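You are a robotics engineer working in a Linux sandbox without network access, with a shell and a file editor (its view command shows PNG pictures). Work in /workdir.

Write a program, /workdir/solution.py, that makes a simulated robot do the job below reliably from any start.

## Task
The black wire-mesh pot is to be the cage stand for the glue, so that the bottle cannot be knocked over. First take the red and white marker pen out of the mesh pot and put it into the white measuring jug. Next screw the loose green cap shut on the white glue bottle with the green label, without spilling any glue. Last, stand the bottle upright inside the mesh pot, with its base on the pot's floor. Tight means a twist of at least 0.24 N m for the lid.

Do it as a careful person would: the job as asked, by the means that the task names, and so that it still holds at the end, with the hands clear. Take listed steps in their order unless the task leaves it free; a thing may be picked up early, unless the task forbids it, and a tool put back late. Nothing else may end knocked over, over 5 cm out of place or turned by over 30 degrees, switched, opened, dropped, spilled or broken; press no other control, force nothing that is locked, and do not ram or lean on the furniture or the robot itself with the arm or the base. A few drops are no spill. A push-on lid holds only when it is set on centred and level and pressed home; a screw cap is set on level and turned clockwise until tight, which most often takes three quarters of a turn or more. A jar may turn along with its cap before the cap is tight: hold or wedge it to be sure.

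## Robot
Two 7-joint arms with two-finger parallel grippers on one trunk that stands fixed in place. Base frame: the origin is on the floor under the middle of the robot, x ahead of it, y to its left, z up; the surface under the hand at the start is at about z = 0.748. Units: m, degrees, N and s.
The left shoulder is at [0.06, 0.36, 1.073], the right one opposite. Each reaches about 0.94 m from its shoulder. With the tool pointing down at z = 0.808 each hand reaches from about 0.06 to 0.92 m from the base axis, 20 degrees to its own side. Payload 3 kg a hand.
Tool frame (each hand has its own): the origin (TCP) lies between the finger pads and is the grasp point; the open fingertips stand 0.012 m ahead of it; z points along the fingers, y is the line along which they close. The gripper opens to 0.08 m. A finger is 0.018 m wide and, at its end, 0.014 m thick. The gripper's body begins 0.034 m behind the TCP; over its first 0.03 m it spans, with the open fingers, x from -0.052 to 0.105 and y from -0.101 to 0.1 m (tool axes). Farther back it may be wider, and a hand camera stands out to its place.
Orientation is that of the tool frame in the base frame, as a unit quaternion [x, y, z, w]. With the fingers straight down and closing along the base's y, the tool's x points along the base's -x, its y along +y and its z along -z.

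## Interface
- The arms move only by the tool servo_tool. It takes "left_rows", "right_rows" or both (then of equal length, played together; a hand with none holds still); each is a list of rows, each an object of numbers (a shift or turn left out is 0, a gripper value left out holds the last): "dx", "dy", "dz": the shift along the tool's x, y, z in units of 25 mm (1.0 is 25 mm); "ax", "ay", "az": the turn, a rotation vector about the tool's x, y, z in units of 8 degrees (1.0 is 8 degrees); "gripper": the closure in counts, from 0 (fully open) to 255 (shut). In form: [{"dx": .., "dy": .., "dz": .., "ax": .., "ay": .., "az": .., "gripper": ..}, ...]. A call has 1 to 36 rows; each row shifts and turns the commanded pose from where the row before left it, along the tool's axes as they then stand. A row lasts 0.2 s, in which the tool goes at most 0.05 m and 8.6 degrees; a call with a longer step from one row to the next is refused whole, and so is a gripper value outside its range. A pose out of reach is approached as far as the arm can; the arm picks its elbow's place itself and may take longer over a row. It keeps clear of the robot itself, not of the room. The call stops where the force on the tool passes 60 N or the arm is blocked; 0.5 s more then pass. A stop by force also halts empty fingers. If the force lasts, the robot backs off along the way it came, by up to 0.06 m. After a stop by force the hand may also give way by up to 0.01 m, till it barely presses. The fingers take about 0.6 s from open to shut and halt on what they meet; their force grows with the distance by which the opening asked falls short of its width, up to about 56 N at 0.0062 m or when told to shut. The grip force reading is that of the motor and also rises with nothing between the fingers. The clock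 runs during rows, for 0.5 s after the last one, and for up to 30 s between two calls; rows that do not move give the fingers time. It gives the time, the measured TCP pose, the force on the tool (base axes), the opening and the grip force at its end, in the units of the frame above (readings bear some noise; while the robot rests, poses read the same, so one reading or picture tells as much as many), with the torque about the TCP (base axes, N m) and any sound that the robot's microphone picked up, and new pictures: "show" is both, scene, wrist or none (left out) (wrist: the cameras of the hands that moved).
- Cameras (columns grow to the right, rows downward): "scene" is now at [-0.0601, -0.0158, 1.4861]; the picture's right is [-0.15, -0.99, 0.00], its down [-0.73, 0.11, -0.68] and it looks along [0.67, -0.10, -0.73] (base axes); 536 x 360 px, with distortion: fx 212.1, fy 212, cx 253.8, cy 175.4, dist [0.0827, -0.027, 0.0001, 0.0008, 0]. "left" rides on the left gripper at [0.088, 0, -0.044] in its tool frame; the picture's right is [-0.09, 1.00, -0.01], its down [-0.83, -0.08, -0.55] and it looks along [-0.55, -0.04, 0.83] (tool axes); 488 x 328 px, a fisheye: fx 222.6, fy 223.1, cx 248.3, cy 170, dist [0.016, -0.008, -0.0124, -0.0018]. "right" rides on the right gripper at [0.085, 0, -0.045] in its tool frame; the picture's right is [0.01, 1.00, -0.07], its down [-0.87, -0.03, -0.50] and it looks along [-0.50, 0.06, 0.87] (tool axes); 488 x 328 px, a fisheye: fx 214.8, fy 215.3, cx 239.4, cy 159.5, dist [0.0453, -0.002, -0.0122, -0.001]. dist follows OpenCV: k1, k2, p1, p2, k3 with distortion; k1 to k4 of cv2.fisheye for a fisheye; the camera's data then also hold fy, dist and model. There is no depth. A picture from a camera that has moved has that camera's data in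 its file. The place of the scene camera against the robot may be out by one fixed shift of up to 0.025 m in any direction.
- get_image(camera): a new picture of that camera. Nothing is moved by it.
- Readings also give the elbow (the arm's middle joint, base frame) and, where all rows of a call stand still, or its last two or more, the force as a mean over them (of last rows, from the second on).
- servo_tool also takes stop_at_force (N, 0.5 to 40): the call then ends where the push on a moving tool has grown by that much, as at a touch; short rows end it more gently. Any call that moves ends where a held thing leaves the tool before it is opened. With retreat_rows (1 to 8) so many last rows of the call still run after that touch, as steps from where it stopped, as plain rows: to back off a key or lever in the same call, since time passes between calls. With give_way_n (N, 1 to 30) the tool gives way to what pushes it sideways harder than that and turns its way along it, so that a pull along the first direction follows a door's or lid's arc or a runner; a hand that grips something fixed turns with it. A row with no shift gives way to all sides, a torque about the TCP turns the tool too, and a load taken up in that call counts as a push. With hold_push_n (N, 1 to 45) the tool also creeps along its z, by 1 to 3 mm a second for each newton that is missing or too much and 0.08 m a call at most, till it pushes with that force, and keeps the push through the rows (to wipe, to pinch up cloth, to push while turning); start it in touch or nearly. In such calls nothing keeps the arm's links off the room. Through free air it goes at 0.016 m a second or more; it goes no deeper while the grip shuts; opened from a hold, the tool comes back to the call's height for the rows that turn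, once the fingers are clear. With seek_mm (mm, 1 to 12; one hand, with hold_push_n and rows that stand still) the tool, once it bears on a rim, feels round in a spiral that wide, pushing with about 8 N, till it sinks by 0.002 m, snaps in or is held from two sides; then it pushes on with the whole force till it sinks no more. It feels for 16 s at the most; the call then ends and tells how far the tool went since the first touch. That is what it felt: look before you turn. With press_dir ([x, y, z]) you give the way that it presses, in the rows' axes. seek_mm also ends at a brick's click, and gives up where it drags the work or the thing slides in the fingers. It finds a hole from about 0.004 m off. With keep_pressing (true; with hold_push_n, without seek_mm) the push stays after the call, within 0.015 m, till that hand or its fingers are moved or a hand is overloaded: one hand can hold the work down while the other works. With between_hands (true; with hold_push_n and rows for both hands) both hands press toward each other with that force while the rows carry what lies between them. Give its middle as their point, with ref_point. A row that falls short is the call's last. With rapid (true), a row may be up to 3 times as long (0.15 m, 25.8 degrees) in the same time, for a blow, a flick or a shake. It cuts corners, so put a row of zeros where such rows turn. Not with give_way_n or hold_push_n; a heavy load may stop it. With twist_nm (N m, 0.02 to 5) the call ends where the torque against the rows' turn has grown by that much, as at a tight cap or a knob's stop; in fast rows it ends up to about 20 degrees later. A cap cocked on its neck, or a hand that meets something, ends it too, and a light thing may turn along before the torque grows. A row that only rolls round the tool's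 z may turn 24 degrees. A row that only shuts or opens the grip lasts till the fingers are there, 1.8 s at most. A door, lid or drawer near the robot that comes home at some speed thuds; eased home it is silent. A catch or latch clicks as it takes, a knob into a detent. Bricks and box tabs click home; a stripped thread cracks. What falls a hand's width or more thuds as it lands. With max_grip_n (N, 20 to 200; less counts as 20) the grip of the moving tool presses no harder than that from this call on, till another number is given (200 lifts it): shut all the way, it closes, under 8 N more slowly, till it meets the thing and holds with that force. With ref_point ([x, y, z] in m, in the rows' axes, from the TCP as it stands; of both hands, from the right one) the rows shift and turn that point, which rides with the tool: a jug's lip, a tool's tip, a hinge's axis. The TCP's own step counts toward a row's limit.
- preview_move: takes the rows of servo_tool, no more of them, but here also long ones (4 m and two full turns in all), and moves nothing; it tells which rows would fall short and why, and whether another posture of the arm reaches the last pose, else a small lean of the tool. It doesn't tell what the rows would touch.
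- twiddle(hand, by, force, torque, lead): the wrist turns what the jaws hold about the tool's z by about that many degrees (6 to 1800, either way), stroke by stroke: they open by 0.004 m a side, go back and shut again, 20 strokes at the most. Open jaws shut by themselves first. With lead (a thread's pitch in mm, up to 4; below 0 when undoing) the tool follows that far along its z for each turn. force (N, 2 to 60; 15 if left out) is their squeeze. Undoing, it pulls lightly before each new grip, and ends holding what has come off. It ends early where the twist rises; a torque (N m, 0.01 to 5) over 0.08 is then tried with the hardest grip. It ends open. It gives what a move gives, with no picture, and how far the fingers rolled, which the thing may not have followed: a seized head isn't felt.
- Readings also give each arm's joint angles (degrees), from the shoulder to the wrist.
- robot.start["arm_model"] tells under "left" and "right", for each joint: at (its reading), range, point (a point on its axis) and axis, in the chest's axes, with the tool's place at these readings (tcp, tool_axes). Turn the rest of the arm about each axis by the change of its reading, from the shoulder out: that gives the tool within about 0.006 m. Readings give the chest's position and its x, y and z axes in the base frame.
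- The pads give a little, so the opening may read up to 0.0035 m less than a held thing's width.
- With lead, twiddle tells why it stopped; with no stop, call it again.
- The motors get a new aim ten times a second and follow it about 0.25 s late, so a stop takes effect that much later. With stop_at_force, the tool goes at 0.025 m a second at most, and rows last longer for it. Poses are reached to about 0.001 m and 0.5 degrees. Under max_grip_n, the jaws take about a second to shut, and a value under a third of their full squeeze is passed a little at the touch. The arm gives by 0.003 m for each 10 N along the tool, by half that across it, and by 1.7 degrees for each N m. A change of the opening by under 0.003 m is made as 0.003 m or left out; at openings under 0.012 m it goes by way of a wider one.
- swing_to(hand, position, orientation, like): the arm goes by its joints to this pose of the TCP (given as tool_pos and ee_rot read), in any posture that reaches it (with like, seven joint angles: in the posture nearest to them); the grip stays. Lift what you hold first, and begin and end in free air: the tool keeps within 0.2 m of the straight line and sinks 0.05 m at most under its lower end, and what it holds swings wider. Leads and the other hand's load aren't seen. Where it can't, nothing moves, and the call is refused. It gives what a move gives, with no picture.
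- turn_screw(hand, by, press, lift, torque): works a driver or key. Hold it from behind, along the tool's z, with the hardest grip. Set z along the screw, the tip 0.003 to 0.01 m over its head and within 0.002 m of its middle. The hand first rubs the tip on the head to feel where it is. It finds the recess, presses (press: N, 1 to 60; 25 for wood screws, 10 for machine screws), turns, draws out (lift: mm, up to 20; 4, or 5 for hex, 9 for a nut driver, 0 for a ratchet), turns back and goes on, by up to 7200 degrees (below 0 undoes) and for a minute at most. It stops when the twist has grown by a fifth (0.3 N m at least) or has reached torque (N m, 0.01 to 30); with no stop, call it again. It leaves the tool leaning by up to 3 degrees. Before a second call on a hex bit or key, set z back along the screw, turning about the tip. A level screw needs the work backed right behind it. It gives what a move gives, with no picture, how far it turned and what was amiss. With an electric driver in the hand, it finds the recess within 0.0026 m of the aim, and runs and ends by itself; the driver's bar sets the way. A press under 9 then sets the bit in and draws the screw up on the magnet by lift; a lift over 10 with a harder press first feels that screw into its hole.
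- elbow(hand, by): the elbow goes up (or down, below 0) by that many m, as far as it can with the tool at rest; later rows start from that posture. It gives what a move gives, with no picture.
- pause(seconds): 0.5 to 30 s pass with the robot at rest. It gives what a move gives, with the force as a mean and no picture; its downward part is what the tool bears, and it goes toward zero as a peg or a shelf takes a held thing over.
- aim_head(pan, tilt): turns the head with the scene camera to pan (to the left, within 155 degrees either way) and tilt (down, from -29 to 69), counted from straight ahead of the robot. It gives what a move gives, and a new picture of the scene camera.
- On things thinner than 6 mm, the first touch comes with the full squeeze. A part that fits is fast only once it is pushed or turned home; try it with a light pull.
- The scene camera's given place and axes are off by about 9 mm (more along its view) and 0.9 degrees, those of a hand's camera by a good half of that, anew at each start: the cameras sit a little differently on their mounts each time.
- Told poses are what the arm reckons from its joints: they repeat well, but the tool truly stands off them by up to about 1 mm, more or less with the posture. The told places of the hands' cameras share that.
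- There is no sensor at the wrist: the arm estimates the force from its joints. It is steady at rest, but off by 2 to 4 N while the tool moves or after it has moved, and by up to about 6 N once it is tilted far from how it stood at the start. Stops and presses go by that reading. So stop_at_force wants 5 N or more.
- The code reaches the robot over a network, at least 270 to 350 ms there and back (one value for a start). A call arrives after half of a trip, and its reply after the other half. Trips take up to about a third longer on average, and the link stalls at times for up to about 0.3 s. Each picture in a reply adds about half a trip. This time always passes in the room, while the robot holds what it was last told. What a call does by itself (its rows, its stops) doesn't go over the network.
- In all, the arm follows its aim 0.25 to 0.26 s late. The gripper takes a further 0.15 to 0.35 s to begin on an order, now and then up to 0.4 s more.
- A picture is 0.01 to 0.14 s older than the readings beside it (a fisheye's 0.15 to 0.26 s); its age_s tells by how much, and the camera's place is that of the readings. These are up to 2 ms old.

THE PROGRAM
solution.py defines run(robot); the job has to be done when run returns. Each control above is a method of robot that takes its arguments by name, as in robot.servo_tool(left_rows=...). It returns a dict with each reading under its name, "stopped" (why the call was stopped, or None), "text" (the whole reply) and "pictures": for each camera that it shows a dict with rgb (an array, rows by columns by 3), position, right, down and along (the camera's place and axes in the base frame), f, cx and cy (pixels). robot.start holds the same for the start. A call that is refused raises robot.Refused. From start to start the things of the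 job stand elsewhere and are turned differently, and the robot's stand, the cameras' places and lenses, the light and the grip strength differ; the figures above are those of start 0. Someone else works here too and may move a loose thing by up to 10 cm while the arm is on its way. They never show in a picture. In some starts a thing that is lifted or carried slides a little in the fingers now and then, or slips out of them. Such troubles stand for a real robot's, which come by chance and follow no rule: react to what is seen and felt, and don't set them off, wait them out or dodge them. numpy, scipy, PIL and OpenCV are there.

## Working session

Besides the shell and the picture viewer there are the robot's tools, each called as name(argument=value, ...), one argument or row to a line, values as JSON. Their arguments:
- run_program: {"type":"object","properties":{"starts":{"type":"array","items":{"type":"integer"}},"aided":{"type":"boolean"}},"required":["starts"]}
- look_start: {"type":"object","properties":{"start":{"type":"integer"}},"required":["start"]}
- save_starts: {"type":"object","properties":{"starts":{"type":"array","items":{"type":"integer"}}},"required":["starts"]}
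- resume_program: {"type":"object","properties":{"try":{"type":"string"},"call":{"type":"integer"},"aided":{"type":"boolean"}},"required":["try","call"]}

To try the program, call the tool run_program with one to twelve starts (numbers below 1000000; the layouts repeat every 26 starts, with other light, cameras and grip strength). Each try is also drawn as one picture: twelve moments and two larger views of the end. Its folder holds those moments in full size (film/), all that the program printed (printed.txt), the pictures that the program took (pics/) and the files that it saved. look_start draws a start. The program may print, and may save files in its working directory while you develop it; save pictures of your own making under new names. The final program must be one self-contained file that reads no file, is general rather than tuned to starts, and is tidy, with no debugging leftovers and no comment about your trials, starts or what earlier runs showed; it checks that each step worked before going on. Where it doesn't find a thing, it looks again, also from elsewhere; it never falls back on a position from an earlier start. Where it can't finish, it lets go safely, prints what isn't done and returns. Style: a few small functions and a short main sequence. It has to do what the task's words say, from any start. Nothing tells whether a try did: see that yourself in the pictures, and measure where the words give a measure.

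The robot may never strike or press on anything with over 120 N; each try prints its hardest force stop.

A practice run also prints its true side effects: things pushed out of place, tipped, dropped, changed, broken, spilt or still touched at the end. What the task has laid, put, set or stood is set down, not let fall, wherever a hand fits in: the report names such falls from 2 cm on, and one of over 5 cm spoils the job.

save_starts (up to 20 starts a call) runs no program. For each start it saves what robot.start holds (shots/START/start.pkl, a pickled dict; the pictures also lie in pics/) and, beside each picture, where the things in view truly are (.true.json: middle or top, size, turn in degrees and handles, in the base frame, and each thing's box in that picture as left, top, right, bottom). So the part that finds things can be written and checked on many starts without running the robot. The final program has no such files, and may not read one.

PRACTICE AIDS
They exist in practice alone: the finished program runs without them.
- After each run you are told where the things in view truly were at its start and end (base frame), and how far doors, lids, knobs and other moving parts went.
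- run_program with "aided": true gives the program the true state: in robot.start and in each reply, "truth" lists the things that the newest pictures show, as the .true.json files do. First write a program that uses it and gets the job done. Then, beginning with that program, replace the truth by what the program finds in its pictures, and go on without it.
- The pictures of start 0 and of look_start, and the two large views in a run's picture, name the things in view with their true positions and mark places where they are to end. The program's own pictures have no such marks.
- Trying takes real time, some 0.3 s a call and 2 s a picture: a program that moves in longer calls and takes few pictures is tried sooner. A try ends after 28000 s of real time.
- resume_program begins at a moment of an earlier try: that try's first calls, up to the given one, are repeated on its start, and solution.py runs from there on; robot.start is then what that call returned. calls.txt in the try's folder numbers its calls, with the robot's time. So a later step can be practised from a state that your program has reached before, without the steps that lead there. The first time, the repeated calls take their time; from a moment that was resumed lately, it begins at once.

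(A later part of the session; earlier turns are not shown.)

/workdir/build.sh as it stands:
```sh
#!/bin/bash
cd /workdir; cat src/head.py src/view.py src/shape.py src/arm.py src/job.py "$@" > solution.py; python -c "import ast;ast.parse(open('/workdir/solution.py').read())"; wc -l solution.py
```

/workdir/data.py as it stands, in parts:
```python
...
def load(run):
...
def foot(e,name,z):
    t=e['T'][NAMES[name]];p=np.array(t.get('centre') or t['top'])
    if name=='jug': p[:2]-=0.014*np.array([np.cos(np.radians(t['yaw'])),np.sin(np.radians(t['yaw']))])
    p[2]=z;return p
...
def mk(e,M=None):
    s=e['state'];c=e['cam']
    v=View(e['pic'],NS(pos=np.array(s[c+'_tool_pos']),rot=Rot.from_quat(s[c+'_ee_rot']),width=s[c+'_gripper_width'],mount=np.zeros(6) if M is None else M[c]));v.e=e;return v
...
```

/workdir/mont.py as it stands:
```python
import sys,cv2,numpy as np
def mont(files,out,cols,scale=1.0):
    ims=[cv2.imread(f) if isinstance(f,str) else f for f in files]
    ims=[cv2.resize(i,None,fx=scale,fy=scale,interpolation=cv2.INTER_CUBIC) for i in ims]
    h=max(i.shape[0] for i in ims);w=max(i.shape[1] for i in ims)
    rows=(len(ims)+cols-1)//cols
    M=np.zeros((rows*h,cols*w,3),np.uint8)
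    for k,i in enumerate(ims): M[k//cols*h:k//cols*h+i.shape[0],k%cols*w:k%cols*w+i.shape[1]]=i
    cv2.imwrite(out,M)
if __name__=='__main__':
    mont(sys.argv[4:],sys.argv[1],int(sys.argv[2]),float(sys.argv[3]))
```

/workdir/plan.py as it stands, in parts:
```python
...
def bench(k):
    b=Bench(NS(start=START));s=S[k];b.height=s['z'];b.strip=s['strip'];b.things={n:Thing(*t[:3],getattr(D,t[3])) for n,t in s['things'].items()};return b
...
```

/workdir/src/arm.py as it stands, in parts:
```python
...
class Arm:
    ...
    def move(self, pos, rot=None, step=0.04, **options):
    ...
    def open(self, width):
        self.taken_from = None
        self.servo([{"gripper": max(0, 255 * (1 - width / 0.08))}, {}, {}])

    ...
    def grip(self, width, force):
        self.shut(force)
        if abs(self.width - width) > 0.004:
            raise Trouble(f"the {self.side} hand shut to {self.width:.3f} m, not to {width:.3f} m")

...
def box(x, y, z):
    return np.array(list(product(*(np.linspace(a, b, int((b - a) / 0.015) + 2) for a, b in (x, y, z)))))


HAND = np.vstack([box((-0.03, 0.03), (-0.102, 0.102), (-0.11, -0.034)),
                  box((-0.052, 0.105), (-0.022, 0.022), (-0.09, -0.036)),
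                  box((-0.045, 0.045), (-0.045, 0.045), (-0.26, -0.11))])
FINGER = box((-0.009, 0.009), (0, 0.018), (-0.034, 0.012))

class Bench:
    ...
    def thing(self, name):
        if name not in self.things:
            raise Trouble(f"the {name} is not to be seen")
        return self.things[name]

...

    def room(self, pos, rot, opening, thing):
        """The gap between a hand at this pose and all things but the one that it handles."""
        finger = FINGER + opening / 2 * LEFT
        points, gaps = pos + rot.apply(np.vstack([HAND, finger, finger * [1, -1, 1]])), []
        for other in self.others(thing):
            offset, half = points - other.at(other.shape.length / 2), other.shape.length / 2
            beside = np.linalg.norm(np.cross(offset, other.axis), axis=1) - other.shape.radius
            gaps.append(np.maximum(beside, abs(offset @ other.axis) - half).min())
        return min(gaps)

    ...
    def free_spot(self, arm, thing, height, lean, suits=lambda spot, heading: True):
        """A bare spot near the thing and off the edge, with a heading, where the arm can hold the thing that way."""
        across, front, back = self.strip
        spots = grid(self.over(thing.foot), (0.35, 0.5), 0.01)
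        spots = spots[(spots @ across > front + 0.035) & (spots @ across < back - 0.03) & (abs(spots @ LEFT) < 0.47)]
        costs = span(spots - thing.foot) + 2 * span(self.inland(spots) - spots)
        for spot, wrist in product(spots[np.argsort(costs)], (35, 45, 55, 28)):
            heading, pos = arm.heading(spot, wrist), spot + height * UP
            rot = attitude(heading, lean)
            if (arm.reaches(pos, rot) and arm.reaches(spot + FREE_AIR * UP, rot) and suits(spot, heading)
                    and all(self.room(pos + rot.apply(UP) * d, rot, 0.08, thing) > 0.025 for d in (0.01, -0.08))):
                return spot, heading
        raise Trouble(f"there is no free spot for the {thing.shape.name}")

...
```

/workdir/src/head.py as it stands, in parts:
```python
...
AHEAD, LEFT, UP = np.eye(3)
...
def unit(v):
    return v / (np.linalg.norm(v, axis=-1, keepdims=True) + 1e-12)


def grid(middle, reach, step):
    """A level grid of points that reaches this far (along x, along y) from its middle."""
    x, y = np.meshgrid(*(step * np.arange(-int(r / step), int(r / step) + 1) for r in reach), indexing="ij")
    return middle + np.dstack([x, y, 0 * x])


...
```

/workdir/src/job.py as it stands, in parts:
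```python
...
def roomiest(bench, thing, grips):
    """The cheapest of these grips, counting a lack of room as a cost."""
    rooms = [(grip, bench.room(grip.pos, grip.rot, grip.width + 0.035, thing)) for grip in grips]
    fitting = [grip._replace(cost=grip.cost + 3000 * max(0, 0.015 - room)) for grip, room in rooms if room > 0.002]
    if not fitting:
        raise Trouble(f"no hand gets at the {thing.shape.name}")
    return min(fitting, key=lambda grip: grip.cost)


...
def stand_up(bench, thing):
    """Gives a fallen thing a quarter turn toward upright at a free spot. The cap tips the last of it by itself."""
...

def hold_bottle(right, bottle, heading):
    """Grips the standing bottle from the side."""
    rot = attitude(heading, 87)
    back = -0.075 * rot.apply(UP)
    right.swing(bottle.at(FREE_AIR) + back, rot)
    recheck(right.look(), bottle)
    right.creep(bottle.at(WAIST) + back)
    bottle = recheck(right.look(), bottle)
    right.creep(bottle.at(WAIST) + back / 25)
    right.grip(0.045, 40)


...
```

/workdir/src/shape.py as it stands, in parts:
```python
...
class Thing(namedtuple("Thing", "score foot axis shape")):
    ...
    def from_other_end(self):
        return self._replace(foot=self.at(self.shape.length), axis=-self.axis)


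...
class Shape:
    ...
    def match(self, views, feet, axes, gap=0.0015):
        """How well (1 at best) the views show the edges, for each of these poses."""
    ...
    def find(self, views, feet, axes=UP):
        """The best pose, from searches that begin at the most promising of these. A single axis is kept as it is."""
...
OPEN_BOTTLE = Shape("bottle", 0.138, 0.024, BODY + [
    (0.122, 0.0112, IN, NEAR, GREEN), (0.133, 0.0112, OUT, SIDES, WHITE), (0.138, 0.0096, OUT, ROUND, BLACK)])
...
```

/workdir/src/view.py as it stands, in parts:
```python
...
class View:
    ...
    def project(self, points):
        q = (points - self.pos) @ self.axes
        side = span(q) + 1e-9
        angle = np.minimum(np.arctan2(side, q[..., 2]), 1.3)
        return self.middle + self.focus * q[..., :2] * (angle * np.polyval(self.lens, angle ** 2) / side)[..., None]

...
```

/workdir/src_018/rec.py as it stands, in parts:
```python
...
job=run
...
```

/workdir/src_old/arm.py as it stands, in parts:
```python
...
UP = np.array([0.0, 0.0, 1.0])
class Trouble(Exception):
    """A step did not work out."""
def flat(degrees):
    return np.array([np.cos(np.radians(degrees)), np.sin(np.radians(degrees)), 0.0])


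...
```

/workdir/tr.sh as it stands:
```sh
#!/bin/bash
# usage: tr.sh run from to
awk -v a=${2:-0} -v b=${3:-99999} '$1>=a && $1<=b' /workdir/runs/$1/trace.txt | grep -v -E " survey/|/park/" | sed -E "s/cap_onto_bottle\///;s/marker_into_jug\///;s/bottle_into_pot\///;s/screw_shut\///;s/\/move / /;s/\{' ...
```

```bash
cd /workdir && python plan.py > p1.txt; python - <<'E'
s=open('src/arm.py').read()
s=s.replace('''    def room(self, pos, rot, opening, thing):
        """The gap between a hand at this pose and all things but the one that it handles."""
        finger = FINGER + opening / 2 * LEFT
        points, gaps = pos + rot.apply(np.vstack([HAND, finger, finger * [1, -1, 1]])), []
''','''    def room(self, arm, pos, rot, opening, thing):
        """The gap between the hand at this pose and all things but the one that it handles."""
        finger = FINGER + opening / 2 * LEFT
        wrist = WRIST + 0.088 * unit(rot.inv().apply(arm.shoulder - pos) * [1, 1, 0])
        points, gaps = pos + rot.apply(np.vstack([HAND, wrist, finger, finger * [1, -1, 1]])), []
''').replace("self.room(pos + rot","self.room(arm, pos + rot").replace("FINGER = box(","WRIST = box((-0.05, 0.05), (-0.05, 0.05), (-0.26, -0.16))\nFINGER = box(")
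open('src/arm.py','w').write(s)
s=open('src/job.py').read()
s=s.replace("bench.room(grip.pos","bench.room(grip.arm, grip.pos")
open('src/job.py','w').write(s)
E
python plan.py > p2.txt; paste p1.txt p2.txt | cut -c1-200
cat > src/inj.py <<'E'

def inject(REC):
    global cap_onto_bottle, pick
    b=[t for t in REC.start['truth'] if t['name']=='glue bottle'][0]['centre']
    LAY={1:(.67,-.1),2:(.65,-.06),3:(.59,-.01),6:(.75,.18),7:(.66,.07),9:(.75,-.02),11:(.65,-.03),14:(.63,.15),16:(.64,.07),20:(.8,0),21:(.72,.1),23:(.78,-.15),5:(.6,.2),13:(.73,-.13),25:(.718,.085)}
    k=min(FAULTS,key=lambda k:np.hypot(*np.subtract(LAY[k],b[:2])))
    what,tilt,drop,turns=FAULTS[k];st={'n':0};r=REC._r;print('INJECT',k,FAULTS[k])
    old=cap_onto_bottle
    def cap_onto_bottle(bench):
        if st['n']<turns:
            st['n']+=1;return stand_up(bench,bench.thing('cap').from_other_end())
        old(bench)
    oldpick=pick
    def pick(bench,thing,grip,lift):
        if what!='lean' or st.get('done'): return oldpick(bench,thing,grip,lift)
        st['done']=1;oldpick(bench,thing,grip,0.005);a=grip.arm;d=flat(tilt)
        a.move(np.r_[(bench.thing('pot').foot+0.015*d)[:2],a.pos[2]],Rot.from_rotvec(12*np.cross(UP,d),degrees=True)*a.rot,0.005)
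        a.open(0.08);raise Trouble('injected')
    def hook(name,tag,kw):
        if name!='servo_tool' or st.get('done'): return
        key={'marker':'marker_into_jug/put_into/fetch/travel','cock':'set_cap_on/creep'}.get(what,'?')
        side='left_rows' if 'left_rows' in kw else 'right_rows';rows=kw[side]
        if key not in tag or (len(rows)<9 and what!='cock'): return
        st['done']=1
        if what=='cock': return r.servo_tool(**{side:[{'ay':tilt/16}]*2+[{'dx':-0.016*np.radians(tilt)/0.025}]})
        r.servo_tool(**{side:rows[:len(rows)//2]})
        n=int(abs(tilt)/8)+1
        r.servo_tool(**{side:[{'dz':drop/0.1}]*4+[{'ay':tilt/8/n}]*n+[{},{},{'gripper':0},{},{},{},{}]+[{'ay':-tilt/8/n}]*n+[{'dz':-drop/0.1}]*4})
        return r.servo_tool(**{side:[{'gripper':255},{},{},{}]},max_grip_n=200)
    REC.hook=hook
FAULTS={3:('marker',-20,0,0),9:('marker',-15,0.05,0),7:('marker',10,0,0),21:('marker',-10,0,0),
 2:('lean',170,0,1),6:('lean',90,0,2),11:('lean',0,0,1),14:('lean',-90,0,2),25:('none',0,0,2),23:('lean',20,0,0)}
E
./build.sh src/rec.py src/inj.py
```

```text
0 True m:r0/1^18>38 b:l0/1^2>9 c:l0/1^2 H-5e6 b:l0/1^13>17	0 True m:r0/1^18>38 b:l0/1^2>9 c:l0/1^2 H-5e6 b:l0/1^13>16
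1 True m:r28/29^18>41 b:r0/1^2>2 c:l0/1^2 H-12e11 b:l16/18^13>16	1 True m:r28/29^18>41 b:r0/1^2>2 b:r0/1^2>2 c:l0/1^2 H-11e12 b:l16/18^13>14
2 True m:r4/5^18>42 b:r0/1^2>6 c:l0/1^13 H-5e10 b:r4/5^13>16	2 True m:r4/5^18>42 b:r0/1^2>6 c:l0/1^13 H-5e10 b:r4/5^13>15
3 True m:r0/1^18>24 b:r0/1^2>7 c:l0/1^2 H-5e12 b:r0/1^13>18	3 True m:r0/1^18>24 b:r0/1^2>7 c:l0/1^2 H-5e12 b:r0/1^13>18
4 True m:r4/5^18>30 b:l0/1^2>11 c:l0/1^2 H-3e5 b:l0/1^13>11	4 True m:r4/5^18>30 b:l0/1^2>11 c:l0/1^2 H-3e5 b:l0/1^13>11
5 True m:r0/1^18>39 b:l0/1^2>15 c:l0/1^2 H-9e6 b:l0/1^13>11	5 True m:r0/1^18>39 b:l0/1^2>15 c:l0/1^2 H-9e7 b:l0/1^13>11
6 True m:r0/1^18>21 b:l0/1^2>6 c:l0/1^2 H7e15 b:r20/22^13>28	6 True m:r0/1^18>21 b:l0/1^2>6 c:l0/1^2 H7e15 b:r20/22^13>28
8 True m:r20/22^18>36 b:l0/1^2>6 c:l0/1^2 H-3e13 b:r20/22^13>15	8 True m:r20/22^18>36 b:l0/1^2>6 c:l0/1^2 H-3e12 b:r20/22^13>15
9 True m:r0/1^18>29 c:l0/1^2 H-8e18 b:r0/1^13>19	9 True m:r0/1^18>29 c:l0/1^2 H-8e18 b:r0/1^13>19
10 True m:r32/34^18>41 b:l0/1^2>9 c:l0/1^2 H10e13 b:l16/18^13>15	10 True m:r32/34^18>41 b:l0/1^2>9 c:l0/1^2 H10e13 b:l16/18^13>15
11 True m:r4/5^18>23 b:r0/1^2>6 c:l0/1^2 H-8e12 b:r4/6^13>17	11 True m:r4/5^18>23 b:r0/1^2>6 c:l0/1^2 H-8e12 b:r4/6^13>17
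12 True m:r0/2^18>30 b:l4/6^2>4 c:l0/1^2 H-1e14 b:l12/14^13>17	12 True m:r0/2^18>30 b:l4/6^2>4 c:l0/1^2 H6e14 b:l12/14^13>18
13 True m:r0/1^18>23 b:r0/1^2>7 c:l0/1^2 H-11e14 b:r0/1^13>19	13 True m:r0/1^18>23 b:r0/1^2>7 c:l0/1^2 H-11e14 b:r0/1^13>19
14 True m:r4/5^18>33 b:l0/1^2>9 c:l0/1^2 H10e12 b:l16/18^13>21	14 True m:r4/5^18>33 b:l0/1^2>9 c:l0/1^2 H10e12 b:l16/18^13>21
15 True m:l12/17^18>18 b:l0/1^2>14 c:l0/1^2 H5e13 b:l0/1^13>12	15 True m:l12/17^18>18 b:l0/1^2>14 c:l0/1^2 H5e13 b:l0/1^13>12
16 True m:r0/1^18>21 b:l0/1^2>2 c:l0/1^2 H0e12 b:r0/1^13>35	16 True m:r0/1^18>21 b:l0/1^2>2 c:l0/1^2 H0e12 b:r0/1^13>36
17 True m:r0/1^18>47 b:r0/2^2>4 c:l0/1^2 H-9e17 b:r0/1^13>15	17 True m:r0/1^18>47 b:r0/2^2>4 c:l0/1^2 H-9e17 b:r0/1^13>15
18 True m:r0/1^18>27 b:l0/1^2>2 c:l0/1^2 H-1e12 b:r0/1^13>34	18 True m:r0/1^18>27 b:l0/1^2>2 c:l0/1^2 H-1e12 b:r0/1^13>34
19 True m:r28/39^18>20 b:l0/1^2>10 c:l0/1^2 H-5e12 b:r20/22^13>21	19 True m:r28/39^18>20 b:l0/1^2>10 c:l0/1^2 H-5e12 b:r20/22^13>21
20 True m:r0/1^18>15 b:l16/18^2>5 c:l0/1^2 H-5e16 b:r12/14^13>17	20 True m:r0/1^18>15 b:l16/18^2>5 c:l0/1^2 H-6e16 b:r16/18^13>17
21 True m:r0/1^18>22 b:l0/1^2>2 c:l0/1^2 H-1e12 b:r16/17^13>22	21 True m:r0/1^18>22 b:l0/1^2>2 c:l0/1^2 H-1e12 b:r16/17^13>22
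22 True m:r0/1^18>13 b:r0/1^2>15 b:r0/1^2>2 c:l0/1^2 H-11e11 b:r0/1^13>30	22 True m:r0/1^18>13 b:r0/1^2>15 c:l0/1^2 H-11e10 b:r0/1^13>28
23 True m:r0/1^18>32 b:r0/1^2>10 c:l0/1^2 H-13e14 b:r0/1^13>19	23 True m:r0/1^18>32 b:r0/1^2>10 c:l0/1^2 H-13e14 b:r0/1^13>20
24 True m:r0/1^18>33 c:l0/1^2 H-1e14 b:r0/2^13>16	24 True m:r0/1^18>33 c:l0/1^2 H-1e14 b:r0/2^13>16
25 True m:r0/1^18>19 c:l0/1^2 H-1e17 b:r8/10^13>45	25 True m:r0/1^18>19 c:l0/1^2 H-1e17 b:r8/10^13>45
913 solution.py
```

run_program(
  starts=[3,9,7,21,2,6,11,14,25,23],
  aided=true,
)

```text
start 3: the program ran to its end; ended at 782 s after 378 calls; force stops 0; side effects: none; picture: runs/019_start3/film.png
truly, at the start (base frame, m): marker pen middle [0.584, -0.197, 0.813], turned 139.0 degrees; measuring jug middle [0.638, -0.417, 0.814], turned 131.0 degrees; glue bottle middle [0.59, -0.014, 0.811], turned 2.0 degrees; pen pot top [0.599, -0.189, 0.746], turned 33.0 degrees
truly, at the end (base frame, m): marker pen middle [0.793, 0.16, 0.809], turned 37.0 degrees; measuring jug middle [0.637, -0.418, 0.815], turned 132.0 degrees; glue bottle middle [0.59, -0.014, 0.811], turned 2.0 degrees; pen pot top [0.599, -0.189, 0.746], turned 33.0 degrees; pen pot middle [0.599, -0.189, 0.791], turned 33.0 degrees; sponge middle [0.792, -0.364, 0.761]; lid middle [0.669, 0.217, 0.75], turned -101.0 degrees; rinsing bowl middle [0.84, -0.542, 0.774], turned -63.0 degrees
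truly, parts that move: heat tool switch slides from 0 (shut) to 14 (open) mm: 0 at the start, 0 to 0 on the way, 0 at the end; paint box lid turns from 0 (shut) to 122 (open) degrees: 122 at the start, 122 to 122 on the way, 122 at the end; art book cover turns from 0 (shut) to 180 (open) degrees: -0 at the start, -0 to -0 on the way, -0 at the end
INJECT 3 ('marker', -20, 0, 0)
Trouble: a thing slipped out of the right hand at [ 0.6423 -0.3299  1.0428]
Trouble: no hand gets at the marker
Trouble: no hand gets at the marker
Trouble: no hand gets at the marker
Trouble: no hand gets at the marker
Not done: marker into jug, cap onto bottle, bottle into pot

start 9: the program ran to its end; ended at 868 s after 405 calls; force stops 0; side effects: none; picture: runs/019_start9/film.png
truly, at the start (base frame, m): marker pen middle [0.64, -0.16, 0.82], turned 53.0 degrees; measuring jug middle [0.656, -0.463, 0.821], turned -141.0 degrees; glue bottle middle [0.747, -0.019, 0.818], turned 98.0 degrees; pen pot top [0.648, -0.175, 0.753], turned -54.0 degrees; lid middle [0.679, 0.189, 0.757], turned -113.0 degrees; pen pot middle [0.648, -0.175, 0.798], turned -54.0 degrees
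truly, at the end (base frame, m): marker pen middle [0.665, -0.452, 0.82], turned 101.0 degrees; measuring jug middle [0.656, -0.463, 0.821], turned -141.0 degrees; glue bottle middle [0.644, -0.175, 0.822], turned 87.0 degrees; pen pot top [0.648, -0.175, 0.753], turned -54.0 degrees; lid middle [0.644, -0.175, 0.886], turned -41.0 degrees; pen pot middle [0.648, -0.175, 0.798], turned -54.0 degrees
truly, parts that move: paint box lid turns from 0 (shut) to 122 (open) degrees: 122 at the start, 122 to 122 on the way, 122 at the end; heat tool switch slides from 0 (shut) to 14 (open) mm: 0 at the start, 0 to 0 on the way, 0 at the end; art book cover turns from 0 (shut) to 180 (open) degrees: -0 at the start, -0 to -0 on the way, -0 at the end
INJECT 9 ('marker', -15, 0.05, 0)
Trouble: a thing slipped out of the right hand at [ 0.67   -0.3238  1.0503]
The cap is tightened with 0.54 N m.
The job is done.

start 7: the program ran to its end; ended at 1270 s after 597 calls; force stops 0; side effects: none; picture: runs/019_start7/film.png
truly, at the start (base frame, m): marker pen middle [0.67, -0.116, 0.83], turned 177.0 degrees; measuring jug middle [0.717, -0.421, 0.831], turned 105.0 degrees; glue bottle middle [0.658, 0.074, 0.827], turned 134.0 degrees; pen pot top [0.678, -0.101, 0.762], turned 70.0 degrees; pen pot middle [0.678, -0.101, 0.807], turned 70.0 degrees; lid middle [0.667, 0.287, 0.766], turned -36.0 degrees
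truly, at the end (base frame, m): marker pen middle [0.72, -0.436, 0.83], turned -57.0 degrees; measuring jug middle [0.717, -0.421, 0.831], turned 105.0 degrees; glue bottle middle [0.707, 0.074, 0.827], turned 132.0 degrees; pen pot top [0.678, -0.101, 0.762], turned 70.0 degrees; lid middle [0.717, 0.294, 0.766], turned -40.0 degrees
truly, parts that move: heat tool switch slides from 0 (shut) to 14 (open) mm: 0 at the start, 0 to 0 on the way, 0 at the end; paint box lid turns from 0 (shut) to 122 (open) degrees: 122 at the start, 122 to 122 on the way, 122 at the end; art book cover turns from 0 (shut) to 180 (open) degrees: -0 at the start, -0 to -0 on the way, -0 at the end
INJECT 7 ('marker', 10, 0, 0)
Trouble: a thing slipped out of the right hand at [ 0.7426 -0.2856  1.0599]
Trouble: a thing slipped out of the left hand at [0.7166 0.2925 0.8004]
Trouble: the bottle is no longer where it was
Trouble: the bottle is no longer where it was
Trouble: the bottle is no longer where it was
Trouble: the bottle is no longer where it was
Not done: cap onto bottle, bottle into pot

start 21: the program ran to its end; ended at 581 s after 245 calls; force stops 0; side effects: none; picture: runs/019_start21/film.png
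truly, at the start (base frame, m): marker pen middle [0.686, -0.109, 0.816], turned -105.0 degrees; measuring jug middle [0.705, -0.334, 0.817], turned -138.0 degrees; glue bottle middle [0.723, 0.105, 0.814], turned -6.0 degrees; pen pot top [0.673, -0.098, 0.749], turned 148.0 degrees; pen pot middle [0.673, -0.098, 0.794], turned 148.0 degrees; lid middle [0.738, 0.267, 0.753], turned -82.0 degrees
truly, at the end (base frame, m): marker pen middle [0.815, -0.279, 0.753], turned 168.0 degrees; measuring jug middle [0.705, -0.334, 0.817], turned -138.0 degrees; glue bottle middle [0.723, 0.105, 0.814], turned -6.0 degrees; pen pot top [0.673, -0.098, 0.749], turned 148.0 degrees; lid middle [0.738, 0.267, 0.753], turned -82.0 degrees
truly, parts that move: heat tool switch slides from 0 (shut) to 14 (open) mm: 0 at the start, 0 to 0 on the way, 0 at the end; paint box lid turns from 0 (shut) to 122 (open) degrees: 122 at the start, 122 to 122 on the way, 122 at the end
INJECT 21 ('marker', -10, 0, 0)
Trouble: a thing slipped out of the right hand at [ 0.7399 -0.2243  1.0478]
Trouble: no hand gets at the marker
Trouble: no hand gets at the marker
Trouble: no hand gets at the marker
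Trouble: no hand gets at the marker
Not done: marker into jug, cap onto bottle, bottle into pot

start 2: the program ran to its end; ended at 1277 s after 601 calls; force stops 0; side effects: none; picture: runs/019_start2/film.png
truly, at the start (base frame, m): marker pen middle [0.722, 0.04, 0.816], turned -154.0 degrees; measuring jug middle [0.706, -0.366, 0.817], turned 39.0 degrees; glue bottle middle [0.647, -0.055, 0.813], turned 134.0 degrees; pen pot top [0.721, 0.056, 0.748], turned 99.0 degrees; lid middle [0.702, 0.249, 0.752], turned -87.0 degrees
truly, at the end (base frame, m): marker pen middle [0.692, -0.377, 0.816], turned 169.0 degrees; measuring jug middle [0.706, -0.366, 0.817], turned 39.0 degrees; glue bottle middle [0.719, 0.057, 0.817], turned 139.0 degrees; pen pot top [0.72, 0.058, 0.748], turned 99.0 degrees; lid middle [0.719, 0.057, 0.882], turned 51.0 degrees
truly, parts that move: heat tool switch slides from 0 (shut) to 14 (open) mm: 0 at the start, 0 to 0 on the way, 0 at the end; paint box lid turns from 0 (shut) to 122 (open) degrees: 122 at the start, 122 to 122 on the way, 122 at the end; art book cover turns from 0 (shut) to 180 (open) degrees: -0 at the start, -0 to -0 on the way, -0 at the end
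INJECT 2 ('lean', 170, 0, 1)
Trouble: injected
The cap is tightened with 0.57 N m.
The job is done.

start 6: the program ran to its end; ended at 1062 s after 530 calls; force stops 0; side effects: none; picture: runs/019_start6/film.png
truly, at the start (base frame, m): marker pen middle [0.742, -0.157, 0.816], turned -70.0 degrees; measuring jug middle [0.735, -0.358, 0.817], turned 139.0 degrees; glue bottle middle [0.747, 0.184, 0.813], turned 38.0 degrees; pen pot top [0.726, -0.156, 0.748], turned -177.0 degrees
truly, at the end (base frame, m): marker pen middle [0.746, -0.368, 0.816], turned -92.0 degrees; measuring jug middle [0.735, -0.358, 0.817], turned 139.0 degrees; glue bottle middle [0.724, -0.157, 0.817], turned 14.0 degrees; pen pot top [0.726, -0.156, 0.748], turned -177.0 degrees; lid middle [0.724, -0.157, 0.882], turned 168.0 degrees; pen pot middle [0.726, -0.156, 0.793], turned -177.0 degrees
truly, parts that move: heat tool switch slides from 0 (shut) to 14 (open) mm: 0 at the start, 0 to 0 on the way, 0 at the end; paint box lid turns from 0 (shut) to 122 (open) degrees: 122 at the start, 122 to 122 on the way, 122 at the end; art book cover turns from 0 (shut) to 180 (open) degrees: -0 at the start, -0 to -0 on the way, -0 at the end
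INJECT 6 ('lean', 90, 0, 2)
Trouble: injected
The cap is tightened with 0.60 N m.
The job is done.

start 11: the program ran to its end; ended at 1589 s after 765 calls; force stops 0; side effects: none; picture: runs/019_start11/film.png
truly, at the start (base frame, m): marker pen middle [0.8, -0.157, 0.828], turned 59.0 degrees; measuring jug middle [0.73, -0.388, 0.829], turned -107.0 degrees; glue bottle middle [0.654, -0.028, 0.825], turned 70.0 degrees; pen pot top [0.81, -0.171, 0.76], turned -48.0 degrees
truly, at the end (base frame, m): marker pen middle [0.735, -0.375, 0.828], turned 121.0 degrees; measuring jug middle [0.73, -0.388, 0.829], turned -107.0 degrees; glue bottle middle [0.808, -0.171, 0.829], turned 55.0 degrees; pen pot top [0.81, -0.171, 0.76], turned -48.0 degrees; lid middle [0.808, -0.171, 0.894], turned -47.0 degrees
truly, parts that move: paint box lid turns from 0 (shut) to 122 (open) degrees: 122 at the start, 122 to 122 on the way, 122 at the end; heat tool switch slides from 0 (shut) to 14 (open) mm: 0 at the start, 0 to 0 on the way, 0 at the end; art book cover turns from 0 (shut) to 180 (open) degrees: -0 at the start, -0 to -0 on the way, -0 at the end
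INJECT 11 ('lean', 0, 0, 1)
Trouble: the right hand does not get to [ 0.83 -0.17  0.89]
Trouble: the marker is not to be seen
Trouble: a thing slipped out of the right hand at [ 0.7975 -0.1583  1.0225]
The cap is tightened with 0.57 N m.
The job is done.

start 14: the program ran to its end; ended at 1077 s after 556 calls; force stops 0; side effects: glue bottle/cap on the floor; picture: runs/019_start14/film.png
truly, at the start (base frame, m): marker pen middle [0.758, -0.041, 0.815], turned 90.0 degrees; measuring jug middle [0.728, -0.389, 0.816], turned -88.0 degrees; glue bottle middle [0.631, 0.154, 0.813], turned 149.0 degrees; pen pot top [0.773, -0.048, 0.748], turned -16.0 degrees
truly, at the end (base frame, m): marker pen middle [0.721, -0.373, 0.815], turned 33.0 degrees; measuring jug middle [0.728, -0.389, 0.816], turned -88.0 degrees; glue bottle middle [0.721, 0.155, 0.813], turned 154.0 degrees; pen pot top [0.773, -0.05, 0.748], turned -17.0 degrees
truly, parts that move: heat tool switch slides from 0 (shut) to 14 (open) mm: 0 at the start, 0 to 0 on the way, 0 at the end; paint box lid turns from 0 (shut) to 122 (open) degrees: 122 at the start, 122 to 122 on the way, 122 at the end; art book cover turns from 0 (shut) to 180 (open) degrees: -0 at the start, -0 to -0 on the way, -0 at the end
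INJECT 14 ('lean', -90, 0, 2)
Trouble: injected
Trouble: a thing slipped out of the left hand at [0.6962 0.3124 0.8479]
Trouble: a thing slipped out of the left hand at [0.717  0.3864 0.9471]
Trouble: the cap is not to be seen
Trouble: the cap is not to be seen
Trouble: the cap is not to be seen
Trouble: the cap is not to be seen
Not done: cap onto bottle, bottle into pot

start 25: the program ran to its end; ended at 834 s after 400 calls; force stops 0; side effects: none; picture: runs/019_start25/film.png
truly, at the start (base frame, m): marker pen middle [0.79, -0.353, 0.814], turned 73.0 degrees; measuring jug middle [0.709, -0.517, 0.815], turned 2.0 degrees; glue bottle middle [0.718, 0.085, 0.811], turned 7.0 degrees; pen pot top [0.803, -0.364, 0.746], turned -33.0 degrees; lid middle [0.653, 0.276, 0.75], turned -66.0 degrees; pen pot middle [0.803, -0.364, 0.791], turned -33.0 degrees
truly, at the end (base frame, m): marker pen middle [0.693, -0.517, 0.814], turned 44.0 degrees; measuring jug middle [0.709, -0.517, 0.815], turned 2.0 degrees; glue bottle middle [0.801, -0.364, 0.815], turned -28.0 degrees; pen pot top [0.803, -0.364, 0.746], turned -33.0 degrees; lid middle [0.801, -0.364, 0.88], turned -167.0 degrees; pen pot middle [0.803, -0.364, 0.791], turned -33.0 degrees; felt pen middle [0.874, 0.45, 0.75], turned -87.0 degrees
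truly, parts that move: heat tool switch slides from 0 (shut) to 14 (open) mm: 0 at the start, 0 to 0 on the way, 0 at the end; paint box lid turns from 0 (shut) to 122 (open) degrees: 122 at the start, 122 to 122 on the way, 122 at the end; art book cover turns from 0 (shut) to 180 (open) degrees: -0 at the start, -0 to -0 on the way, -0 at the end
INJECT 25 ('none', 0, 0, 2)
The cap is tightened with 0.62 N m.
The job is done.

start 23: the program ran to its end; ended at 824 s after 397 calls; force stops 0; side effects: none; picture: runs/019_start23/film.png
truly, at the start (base frame, m): marker pen middle [0.564, -0.271, 0.818], turned 113.0 degrees; measuring jug middle [0.637, -0.583, 0.819], turned -2.0 degrees; glue bottle middle [0.776, -0.155, 0.815], turned -106.0 degrees; pen pot top [0.581, -0.271, 0.75], turned 6.0 degrees; pen pot middle [0.581, -0.271, 0.795], turned 6.0 degrees
truly, at the end (base frame, m): marker pen middle [0.62, -0.58, 0.818], turned -163.0 degrees; measuring jug middle [0.637, -0.583, 0.819], turned -2.0 degrees; glue bottle middle [0.581, -0.269, 0.819], turned -112.0 degrees; pen pot top [0.581, -0.271, 0.75], turned 6.0 degrees; lid middle [0.581, -0.269, 0.884], turned 20.0 degrees; pen pot middle [0.581, -0.271, 0.795], turned 6.0 degrees; sponge middle [0.817, -0.322, 0.765]; rinsing bowl middle [0.852, -0.513, 0.779], turned -35.0 degrees
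truly, parts that move: heat tool switch slides from 0 (shut) to 14 (open) mm: 0 at the start, 0 to 0 on the way, 0 at the end; paint box lid turns from 0 (shut) to 122 (open) degrees: 122 at the start, 122 to 122 on the way, 122 at the end; art book cover turns from 0 (shut) to 180 (open) degrees: -0 at the start, -0 to -0 on the way, -0 at the end
INJECT 23 ('lean', 20, 0, 0)
Trouble: injected
The cap is tightened with 0.55 N m.
The job is done.
```

```bash
cd /workdir && ./tr.sh 019_start7 200 440 | grep -v make_safe/let_go | cut -c1-210 | head -60; python - <<'E'
from data import *
L=load('runs/019_start7');M=L[0]['cal'];z=M['z'];ims=[]
for e in L:
    if 'hold_bottle' in e['tag'] or 'set_cap_on' in e['tag']:
        v=mk(e,M);ft=foot(e,'bottle',z);S=OPEN_BOTTLE;s=S.find([v],grid(ft,(0.04,0.04),0.005));print(e['n'],e['tag'][-30:],round(s.score,2),(s.foot-ft).round(4),S.match([v],ft[None],UP))
        im=e['pic']['rgb'][...,::-1].copy();im[v.image[...,3]==0]//=2
        for f,c in((ft,(0,255,0)),(s.foot,(0,0,255))):
            across=unit(np.cross(UP,v.pos-f));P=f+S.edge@np.array([np.cross(across,UP),across,UP])
            for p in v.project(P): cv2.circle(im,tuple(int(round(x)) for x in p),1,c,-1)
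        ims.append(im)
mont(ims[:6],'v/a.png',3)
E
```

```text
225 SURVEY 0.7591 True ['jug 0.74 (0.721,-0.437) e3','pot 0.56 (0.677,-0.102) e1','bottle 0.66 (0.658,0.073) e1','cap 0.90 (0.667,0.286) e1']
225 GRIP ('left',1,0,0.134,15)
226 494.9 cap_onto_bottle/fetch/pick/pick/open l  [0.5502,0.4305,1.0788] w 0.0568 0.0 F [1.9,-1.1,-1.1] Mz 0.15 -0.09 q [-3,-9,-5,128,-1,61,-157]  
227 498.2 cap_onto_bottle/fetch/pick/pick/travel l  [0.6567,0.0722,1.0] w 0.0568 0.1 F [0.1,-0.9,-2.1] Mz 0.02 -0.07 q [13,24,15,97,-7,60,-161]  
228 RECHECK bottle 0.79 (0.658,0.073) e1
229 500.3 cap_onto_bottle/fetch/pick/pick l  [0.6575,0.0728,0.9438] w 0.0568 0.0 F [0.2,-0.4,-2.5] Mz 0.1 0.08 q [13,28,14,99,-8,54,-160]  
230 RECHECK bottle 0.81 (0.658,0.072) e2
231 504.3 cap_onto_bottle/fetch/pick/pick/creep l [0.6576,0.0728,0.8933] w 0.0568 0.1 F [0.8,-0.8,0.0] Mz 0.1 0.03 q [13,33,14,101,-10,48,-159]  
232 507.5 cap_onto_bottle/fetch/pick/pick/grip/shut l [0.6576,0.0729,0.8933] w 0.0216 19.4 F [0.8,-0.8,0.0] Mz 0.11 0.03 q [13,32,14,101,-10,48,-159]  
233 509.2 cap_onto_bottle/fetch/pick/pick l  [0.6581,0.073,0.9174] w 0.0216 19.1 F [0.0,0.6,-3.7] Mz 0.16 0.03 q [13,30,15,100,-9,51,-159]  
233    T {'bottle': ([0.658,0.074,0.851],134.0,0)}
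234 511.2 cap_onto_bottle/fetch/travel l  [0.7067,0.0724,0.9185] w 0.0216 18.5 F [-1.1,0.2,-3.8] Mz 0.17 -0.04 q [13,38,14,88,-10,56,-159]  
234    T {'bottle': ([0.708,0.073,0.852],132.0,1)}
235 514.2 cap_onto_bottle/set_down/touch l [0.7078,0.0726,0.8934] w 0.0216 19.6 F [0.5,-0.4,0.3] Mz 0.21 -0.1 q [13,40,13,88,-11,53,-159] STOP 11 force on the tool changed by as much as was 
235    T {'bottle': ([0.708,0.073,0.827],132.0,0)}
236 515.7 cap_onto_bottle/set_down/touch l [0.7082,0.0725,0.8934] w 0.0216 18.4 F [1.1,-1.2,0.3] Mz 0.26 -0.09 q [13,40,14,88,-11,53,-159] STOP 3 force on the tool changed by as much as was 
237 517.5 cap_onto_bottle/set_down/let_go/open l  [0.7073,0.0725,0.8934] w 0.0464 0.0 F [0.9,-0.5,-0.3] Mz 0.26 -0.1 q [13,40,14,88,-11,54,-159]  
237    T {'bottle': ([0.707,0.074,0.827],132.0,0)}
238 519.6 cap_onto_bottle/set_down/let_go l  [0.7069,0.0724,0.9416] w 0.0464 0.0 F [-0.2,0.7,-3.3] Mz -0.08 -0.09 q [12,36,15,86,-10,59,-160]  
239 522.8 cap_onto_bottle/set_down/shut l [0.7069,0.0724,0.9415] w 0.0 0.0 F [-0.2,0.9,-3.3] Mz -0.08 -0.09 q [12,36,15,86,-10,59,-160]  
242 528.5 make_safe/park l  [0.7058,0.073,1.0796] w 0.0248 0.1 F [0.4,-0.5,-1.0] Mz 0.07 -0.04 q [12,30,17,76,-9,75,-161]  
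248 539.5 make_safe/park r  [0.5505,-0.4301,1.0792] w 0.0796 0.1 F [1.7,-0.4,0.9] Mz -0.08 -0.04 q [-4,-9,-4,128,0,61,-158]  
287 SURVEY 0.7591 True ['jug 0.72 (0.720,-0.436) e2','pot 0.59 (0.677,-0.101) e1','bottle 0.65 (0.706,0.073) e2','cap 0.90 (0.667,0.286) e1']
287 GRIP ('left',1,0,0.016,15)
288 613.4 cap_onto_bottle/fetch/pick/pick/open l  [0.5502,0.4291,1.079] w 0.062 0.0 F [-0.9,-0.9,-1.4] Mz -0.02 -0.03 q [-5,-9,-3,128,-1,62,-158]  
289 615.8 cap_onto_bottle/fetch/pick/pick/travel l  [0.6674,0.2865,0.9998] w 0.062 0.0 F [-0.1,0.0,-2.1] Mz 0.08 -0.17 q [3,15,5,110,-2,55,-164]  
290 RECHECK cap 0.80 (0.666,0.286) e1
291 618.6 cap_onto_bottle/fetch/pick/pick l  [0.6663,0.2856,0.8253] w 0.062 0.0 F [-0.4,-1.5,-2.0] Mz 0.16 -0.23 q [2,32,5,114,-4,35,-162]  
292 RECHECK cap 0.95 (0.667,0.285) e2
293 622.5 cap_onto_bottle/fetch/pick/pick/creep l [0.667,0.2857,0.7748] w 0.062 0.0 F [-0.2,0.1,-0.9] Mz 0.1 -0.15 q [2,38,4,112,-5,30,-161]  
294 625.2 cap_onto_bottle/fetch/pick/pick/grip/shut l [0.667,0.2857,0.7749] w 0.0268 27.0 F [-0.1,0.1,-0.9] Mz 0.1 -0.14 q [2,38,4,112,-5,30,-161]  
294    T {'cap': ([0.667,0.286,0.766],-36.0,0)}
295 626.8 cap_onto_bottle/fetch/pick/pick l  [0.666,0.2849,0.7997] w 0.0268 27.0 F [-1.6,-1.0,-2.2] Mz -0.14 -0.13 q [2,35,5,113,-5,32,-161]  
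295    T {'cap': ([0.666,0.286,0.791],-36.0,0)}
296 628.7 cap_onto_bottle/fetch/travel l  [0.7166,0.2925,0.8004] w 0.0212 0.0 F [-2.6,0.0,-1.6] Mz -0.09 -0.06 q [1,41,5,101,-6,38,-162] STOP 6 held thing left the tool; the commanded pose i
296    T {'cap': ([0.714,0.295,0.766],-36.0,0)}
299 635.2 make_safe/park l  [0.7163,0.2922,1.0791] w 0.0464 0.0 F [-0.8,-0.7,-3.7] Mz 0.09 -0.05 q [-2,20,9,91,-3,70,-163]  
305 647.2 make_safe/park r  [0.5496,-0.4298,1.0797] w 0.0796 0.0 F [0.9,-0.4,-1.0] Mz 0.05 -0.01 q [-4,-9,-4,128,-1,61,-158]  
345 SURVEY 0.7591 True ['jug 0.72 (0.720,-0.436) e2','pot 0.57 (0.676,-0.102) e2','bottle 0.63 (0.706,0.073) e1','cap 0.90 (0.713,0.295) e1']
345 GRIP ('left',1,0,0.016,15)
346 721.9 cap_onto_bottle/fetch/pick/pick/open l  [0.5495,0.43,1.0789] w 0.062 0.1 F [0.2,-0.5,-1.6] Mz 0.06 -0.15 q [-5,-9,-3,128,-1,62,-158]  
347 724.3 cap_onto_bottle/fetch/pick/pick/travel l  [0.7137,0.2949,0.9995] w 0.062 0.0 F [-0.1,-0.5,-1.3] Mz 0.1 -0.03 q [2,22,4,99,-2,59,-164]  
348 RECHECK cap 0.80 (0.713,0.294) e2
349 727.0 cap_onto_bottle/fetch/pick/pick l  [0.7122,0.2953,0.8251] w 0.062 0.1 F [0.1,-0.4,-1.4] Mz 0.06 0.07 q [2,38,4,103,-4,40,-162]  
350 RECHECK cap 0.95 (0.713,0.294) e2
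351 731.0 cap_onto_bottle/fetch/pick/pick/creep l [0.7127,0.2946,0.7758] w 0.062 0.0 F [0.3,0.0,0.2] Mz 0.1 0.06 q [2,43,4,101,-5,35,-162]  
352 733.8 cap_onto_bottle/fetch/pick/pick/grip/shut l [0.7127,0.2943,0.7758] w 0.0268 27.3 F [-0.1,-0.2,-0.5] Mz 0.05 0.05 q [2,43,4,101,-5,35,-162]  
353 735.5 cap_onto_bottle/fetch/pick/pick l  [0.7127,0.293,0.8001] w 0.0268 27.2 F [-0.7,-0.9,-1.5] Mz 0.03 0.05 q [1,40,5,102,-5,38,-162]  
353    T {'cap': ([0.714,0.294,0.79],-36.0,0)}
354 736.9 cap_onto_bottle/fetch/travel l  [0.7161,0.2933,0.7999] w 0.0268 26.8 F [-0.2,-1.2,-0.9] Mz 0.01 -0.02 q [2,41,5,101,-5,38,-162]  
354    T {'cap': ([0.718,0.294,0.79],-37.0,1)}
355 740.6 cap_onto_bottle/hold_bottle/swing r  [0.6313,0.075,1.0828] w 0.0796 0.1 F [0.8,-1.1,3.9] Mz 0.12 0.0 q [55,20,-10,111,-117,54,-41]  
356 742.1 cap_onto_bottle/hold_bottle/swing r  [0.6316,0.0735,1.0834] w 0.0796 0.0 F [0.5,-0.5,3.4] Mz 0.12 -0.21 q [55,19,-10,111,-117,54,-41]  
357 RECHECK bottle 0.64 (0.707,0.072) e2
358 750.6 cap_onto_bottle/hold_bottle/creep r [0.6327,0.073,0.9067] w 0.0796 0.1 F [1.0,-1.5,4.1] Mz 0.13 0.08 q [55,39,-9,108,-122,62,-25]  
359 755.3 cap_onto_bottle/hold_bottle/creep r [0.6327,0.0729,0.823] w 0.0796 0.1 F [1.0,-0.4,3.1] Mz 0.1 -0.01 q [54,50,-8,102,-123,65,-20]  
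360 756.7 cap_onto_bottle/hold_bottle/creep r [0.6312,0.0742,0.8231] w 0.0796 0.1 F [1.0,-0.8,3.1] Mz 0.1 0.08 q [54,50,-8,102,-123,65,-20]  
362 760.7 make_safe l  [0.7175,0.2943,0.961] w 0.0268 26.9 F [-1.3,-1.2,-2.6] Mz -0.08 0.09 q [1,26,6,99,-3,55,-163]  
362    T {'cap': ([0.719,0.295,0.951],-37.0,1)}
363 762.2 make_safe l  [0.7162,0.2933,0.9598] w 0.0268 26.9 F [0.0,-0.4,-1.1] Mz -0.16 0.07 q [1,26,6,100,-3,54,-163]  
357 le/screw_shut/hold_bottle/look 0.64 [-0.     -0.0016  0.    ] [0.4465]
361 le/screw_shut/hold_bottle/look 0.2 [-0.007  -0.0012  0.    ] [-0.3891]
428 le/screw_shut/hold_bottle/look 0.65 [-0.0001 -0.0013  0.    ] [0.4777]
432 le/screw_shut/hold_bottle/look 0.2 [-0.0062 -0.0013  0.    ] [-0.3684]
500 le/screw_shut/hold_bottle/look 0.64 [-0.0001 -0.0018  0.    ] [0.3284]
504 le/screw_shut/hold_bottle/look 0.18 [-0.0332 -0.0254  0.    ] [-0.3056]
572 le/screw_shut/hold_bottle/look 0.63 [-0.0003 -0.0014  0.    ] [0.4776]
576 le/screw_shut/hold_bottle/look 0.16 [-0.0375 -0.0243  0.    ] [-0.406]
```

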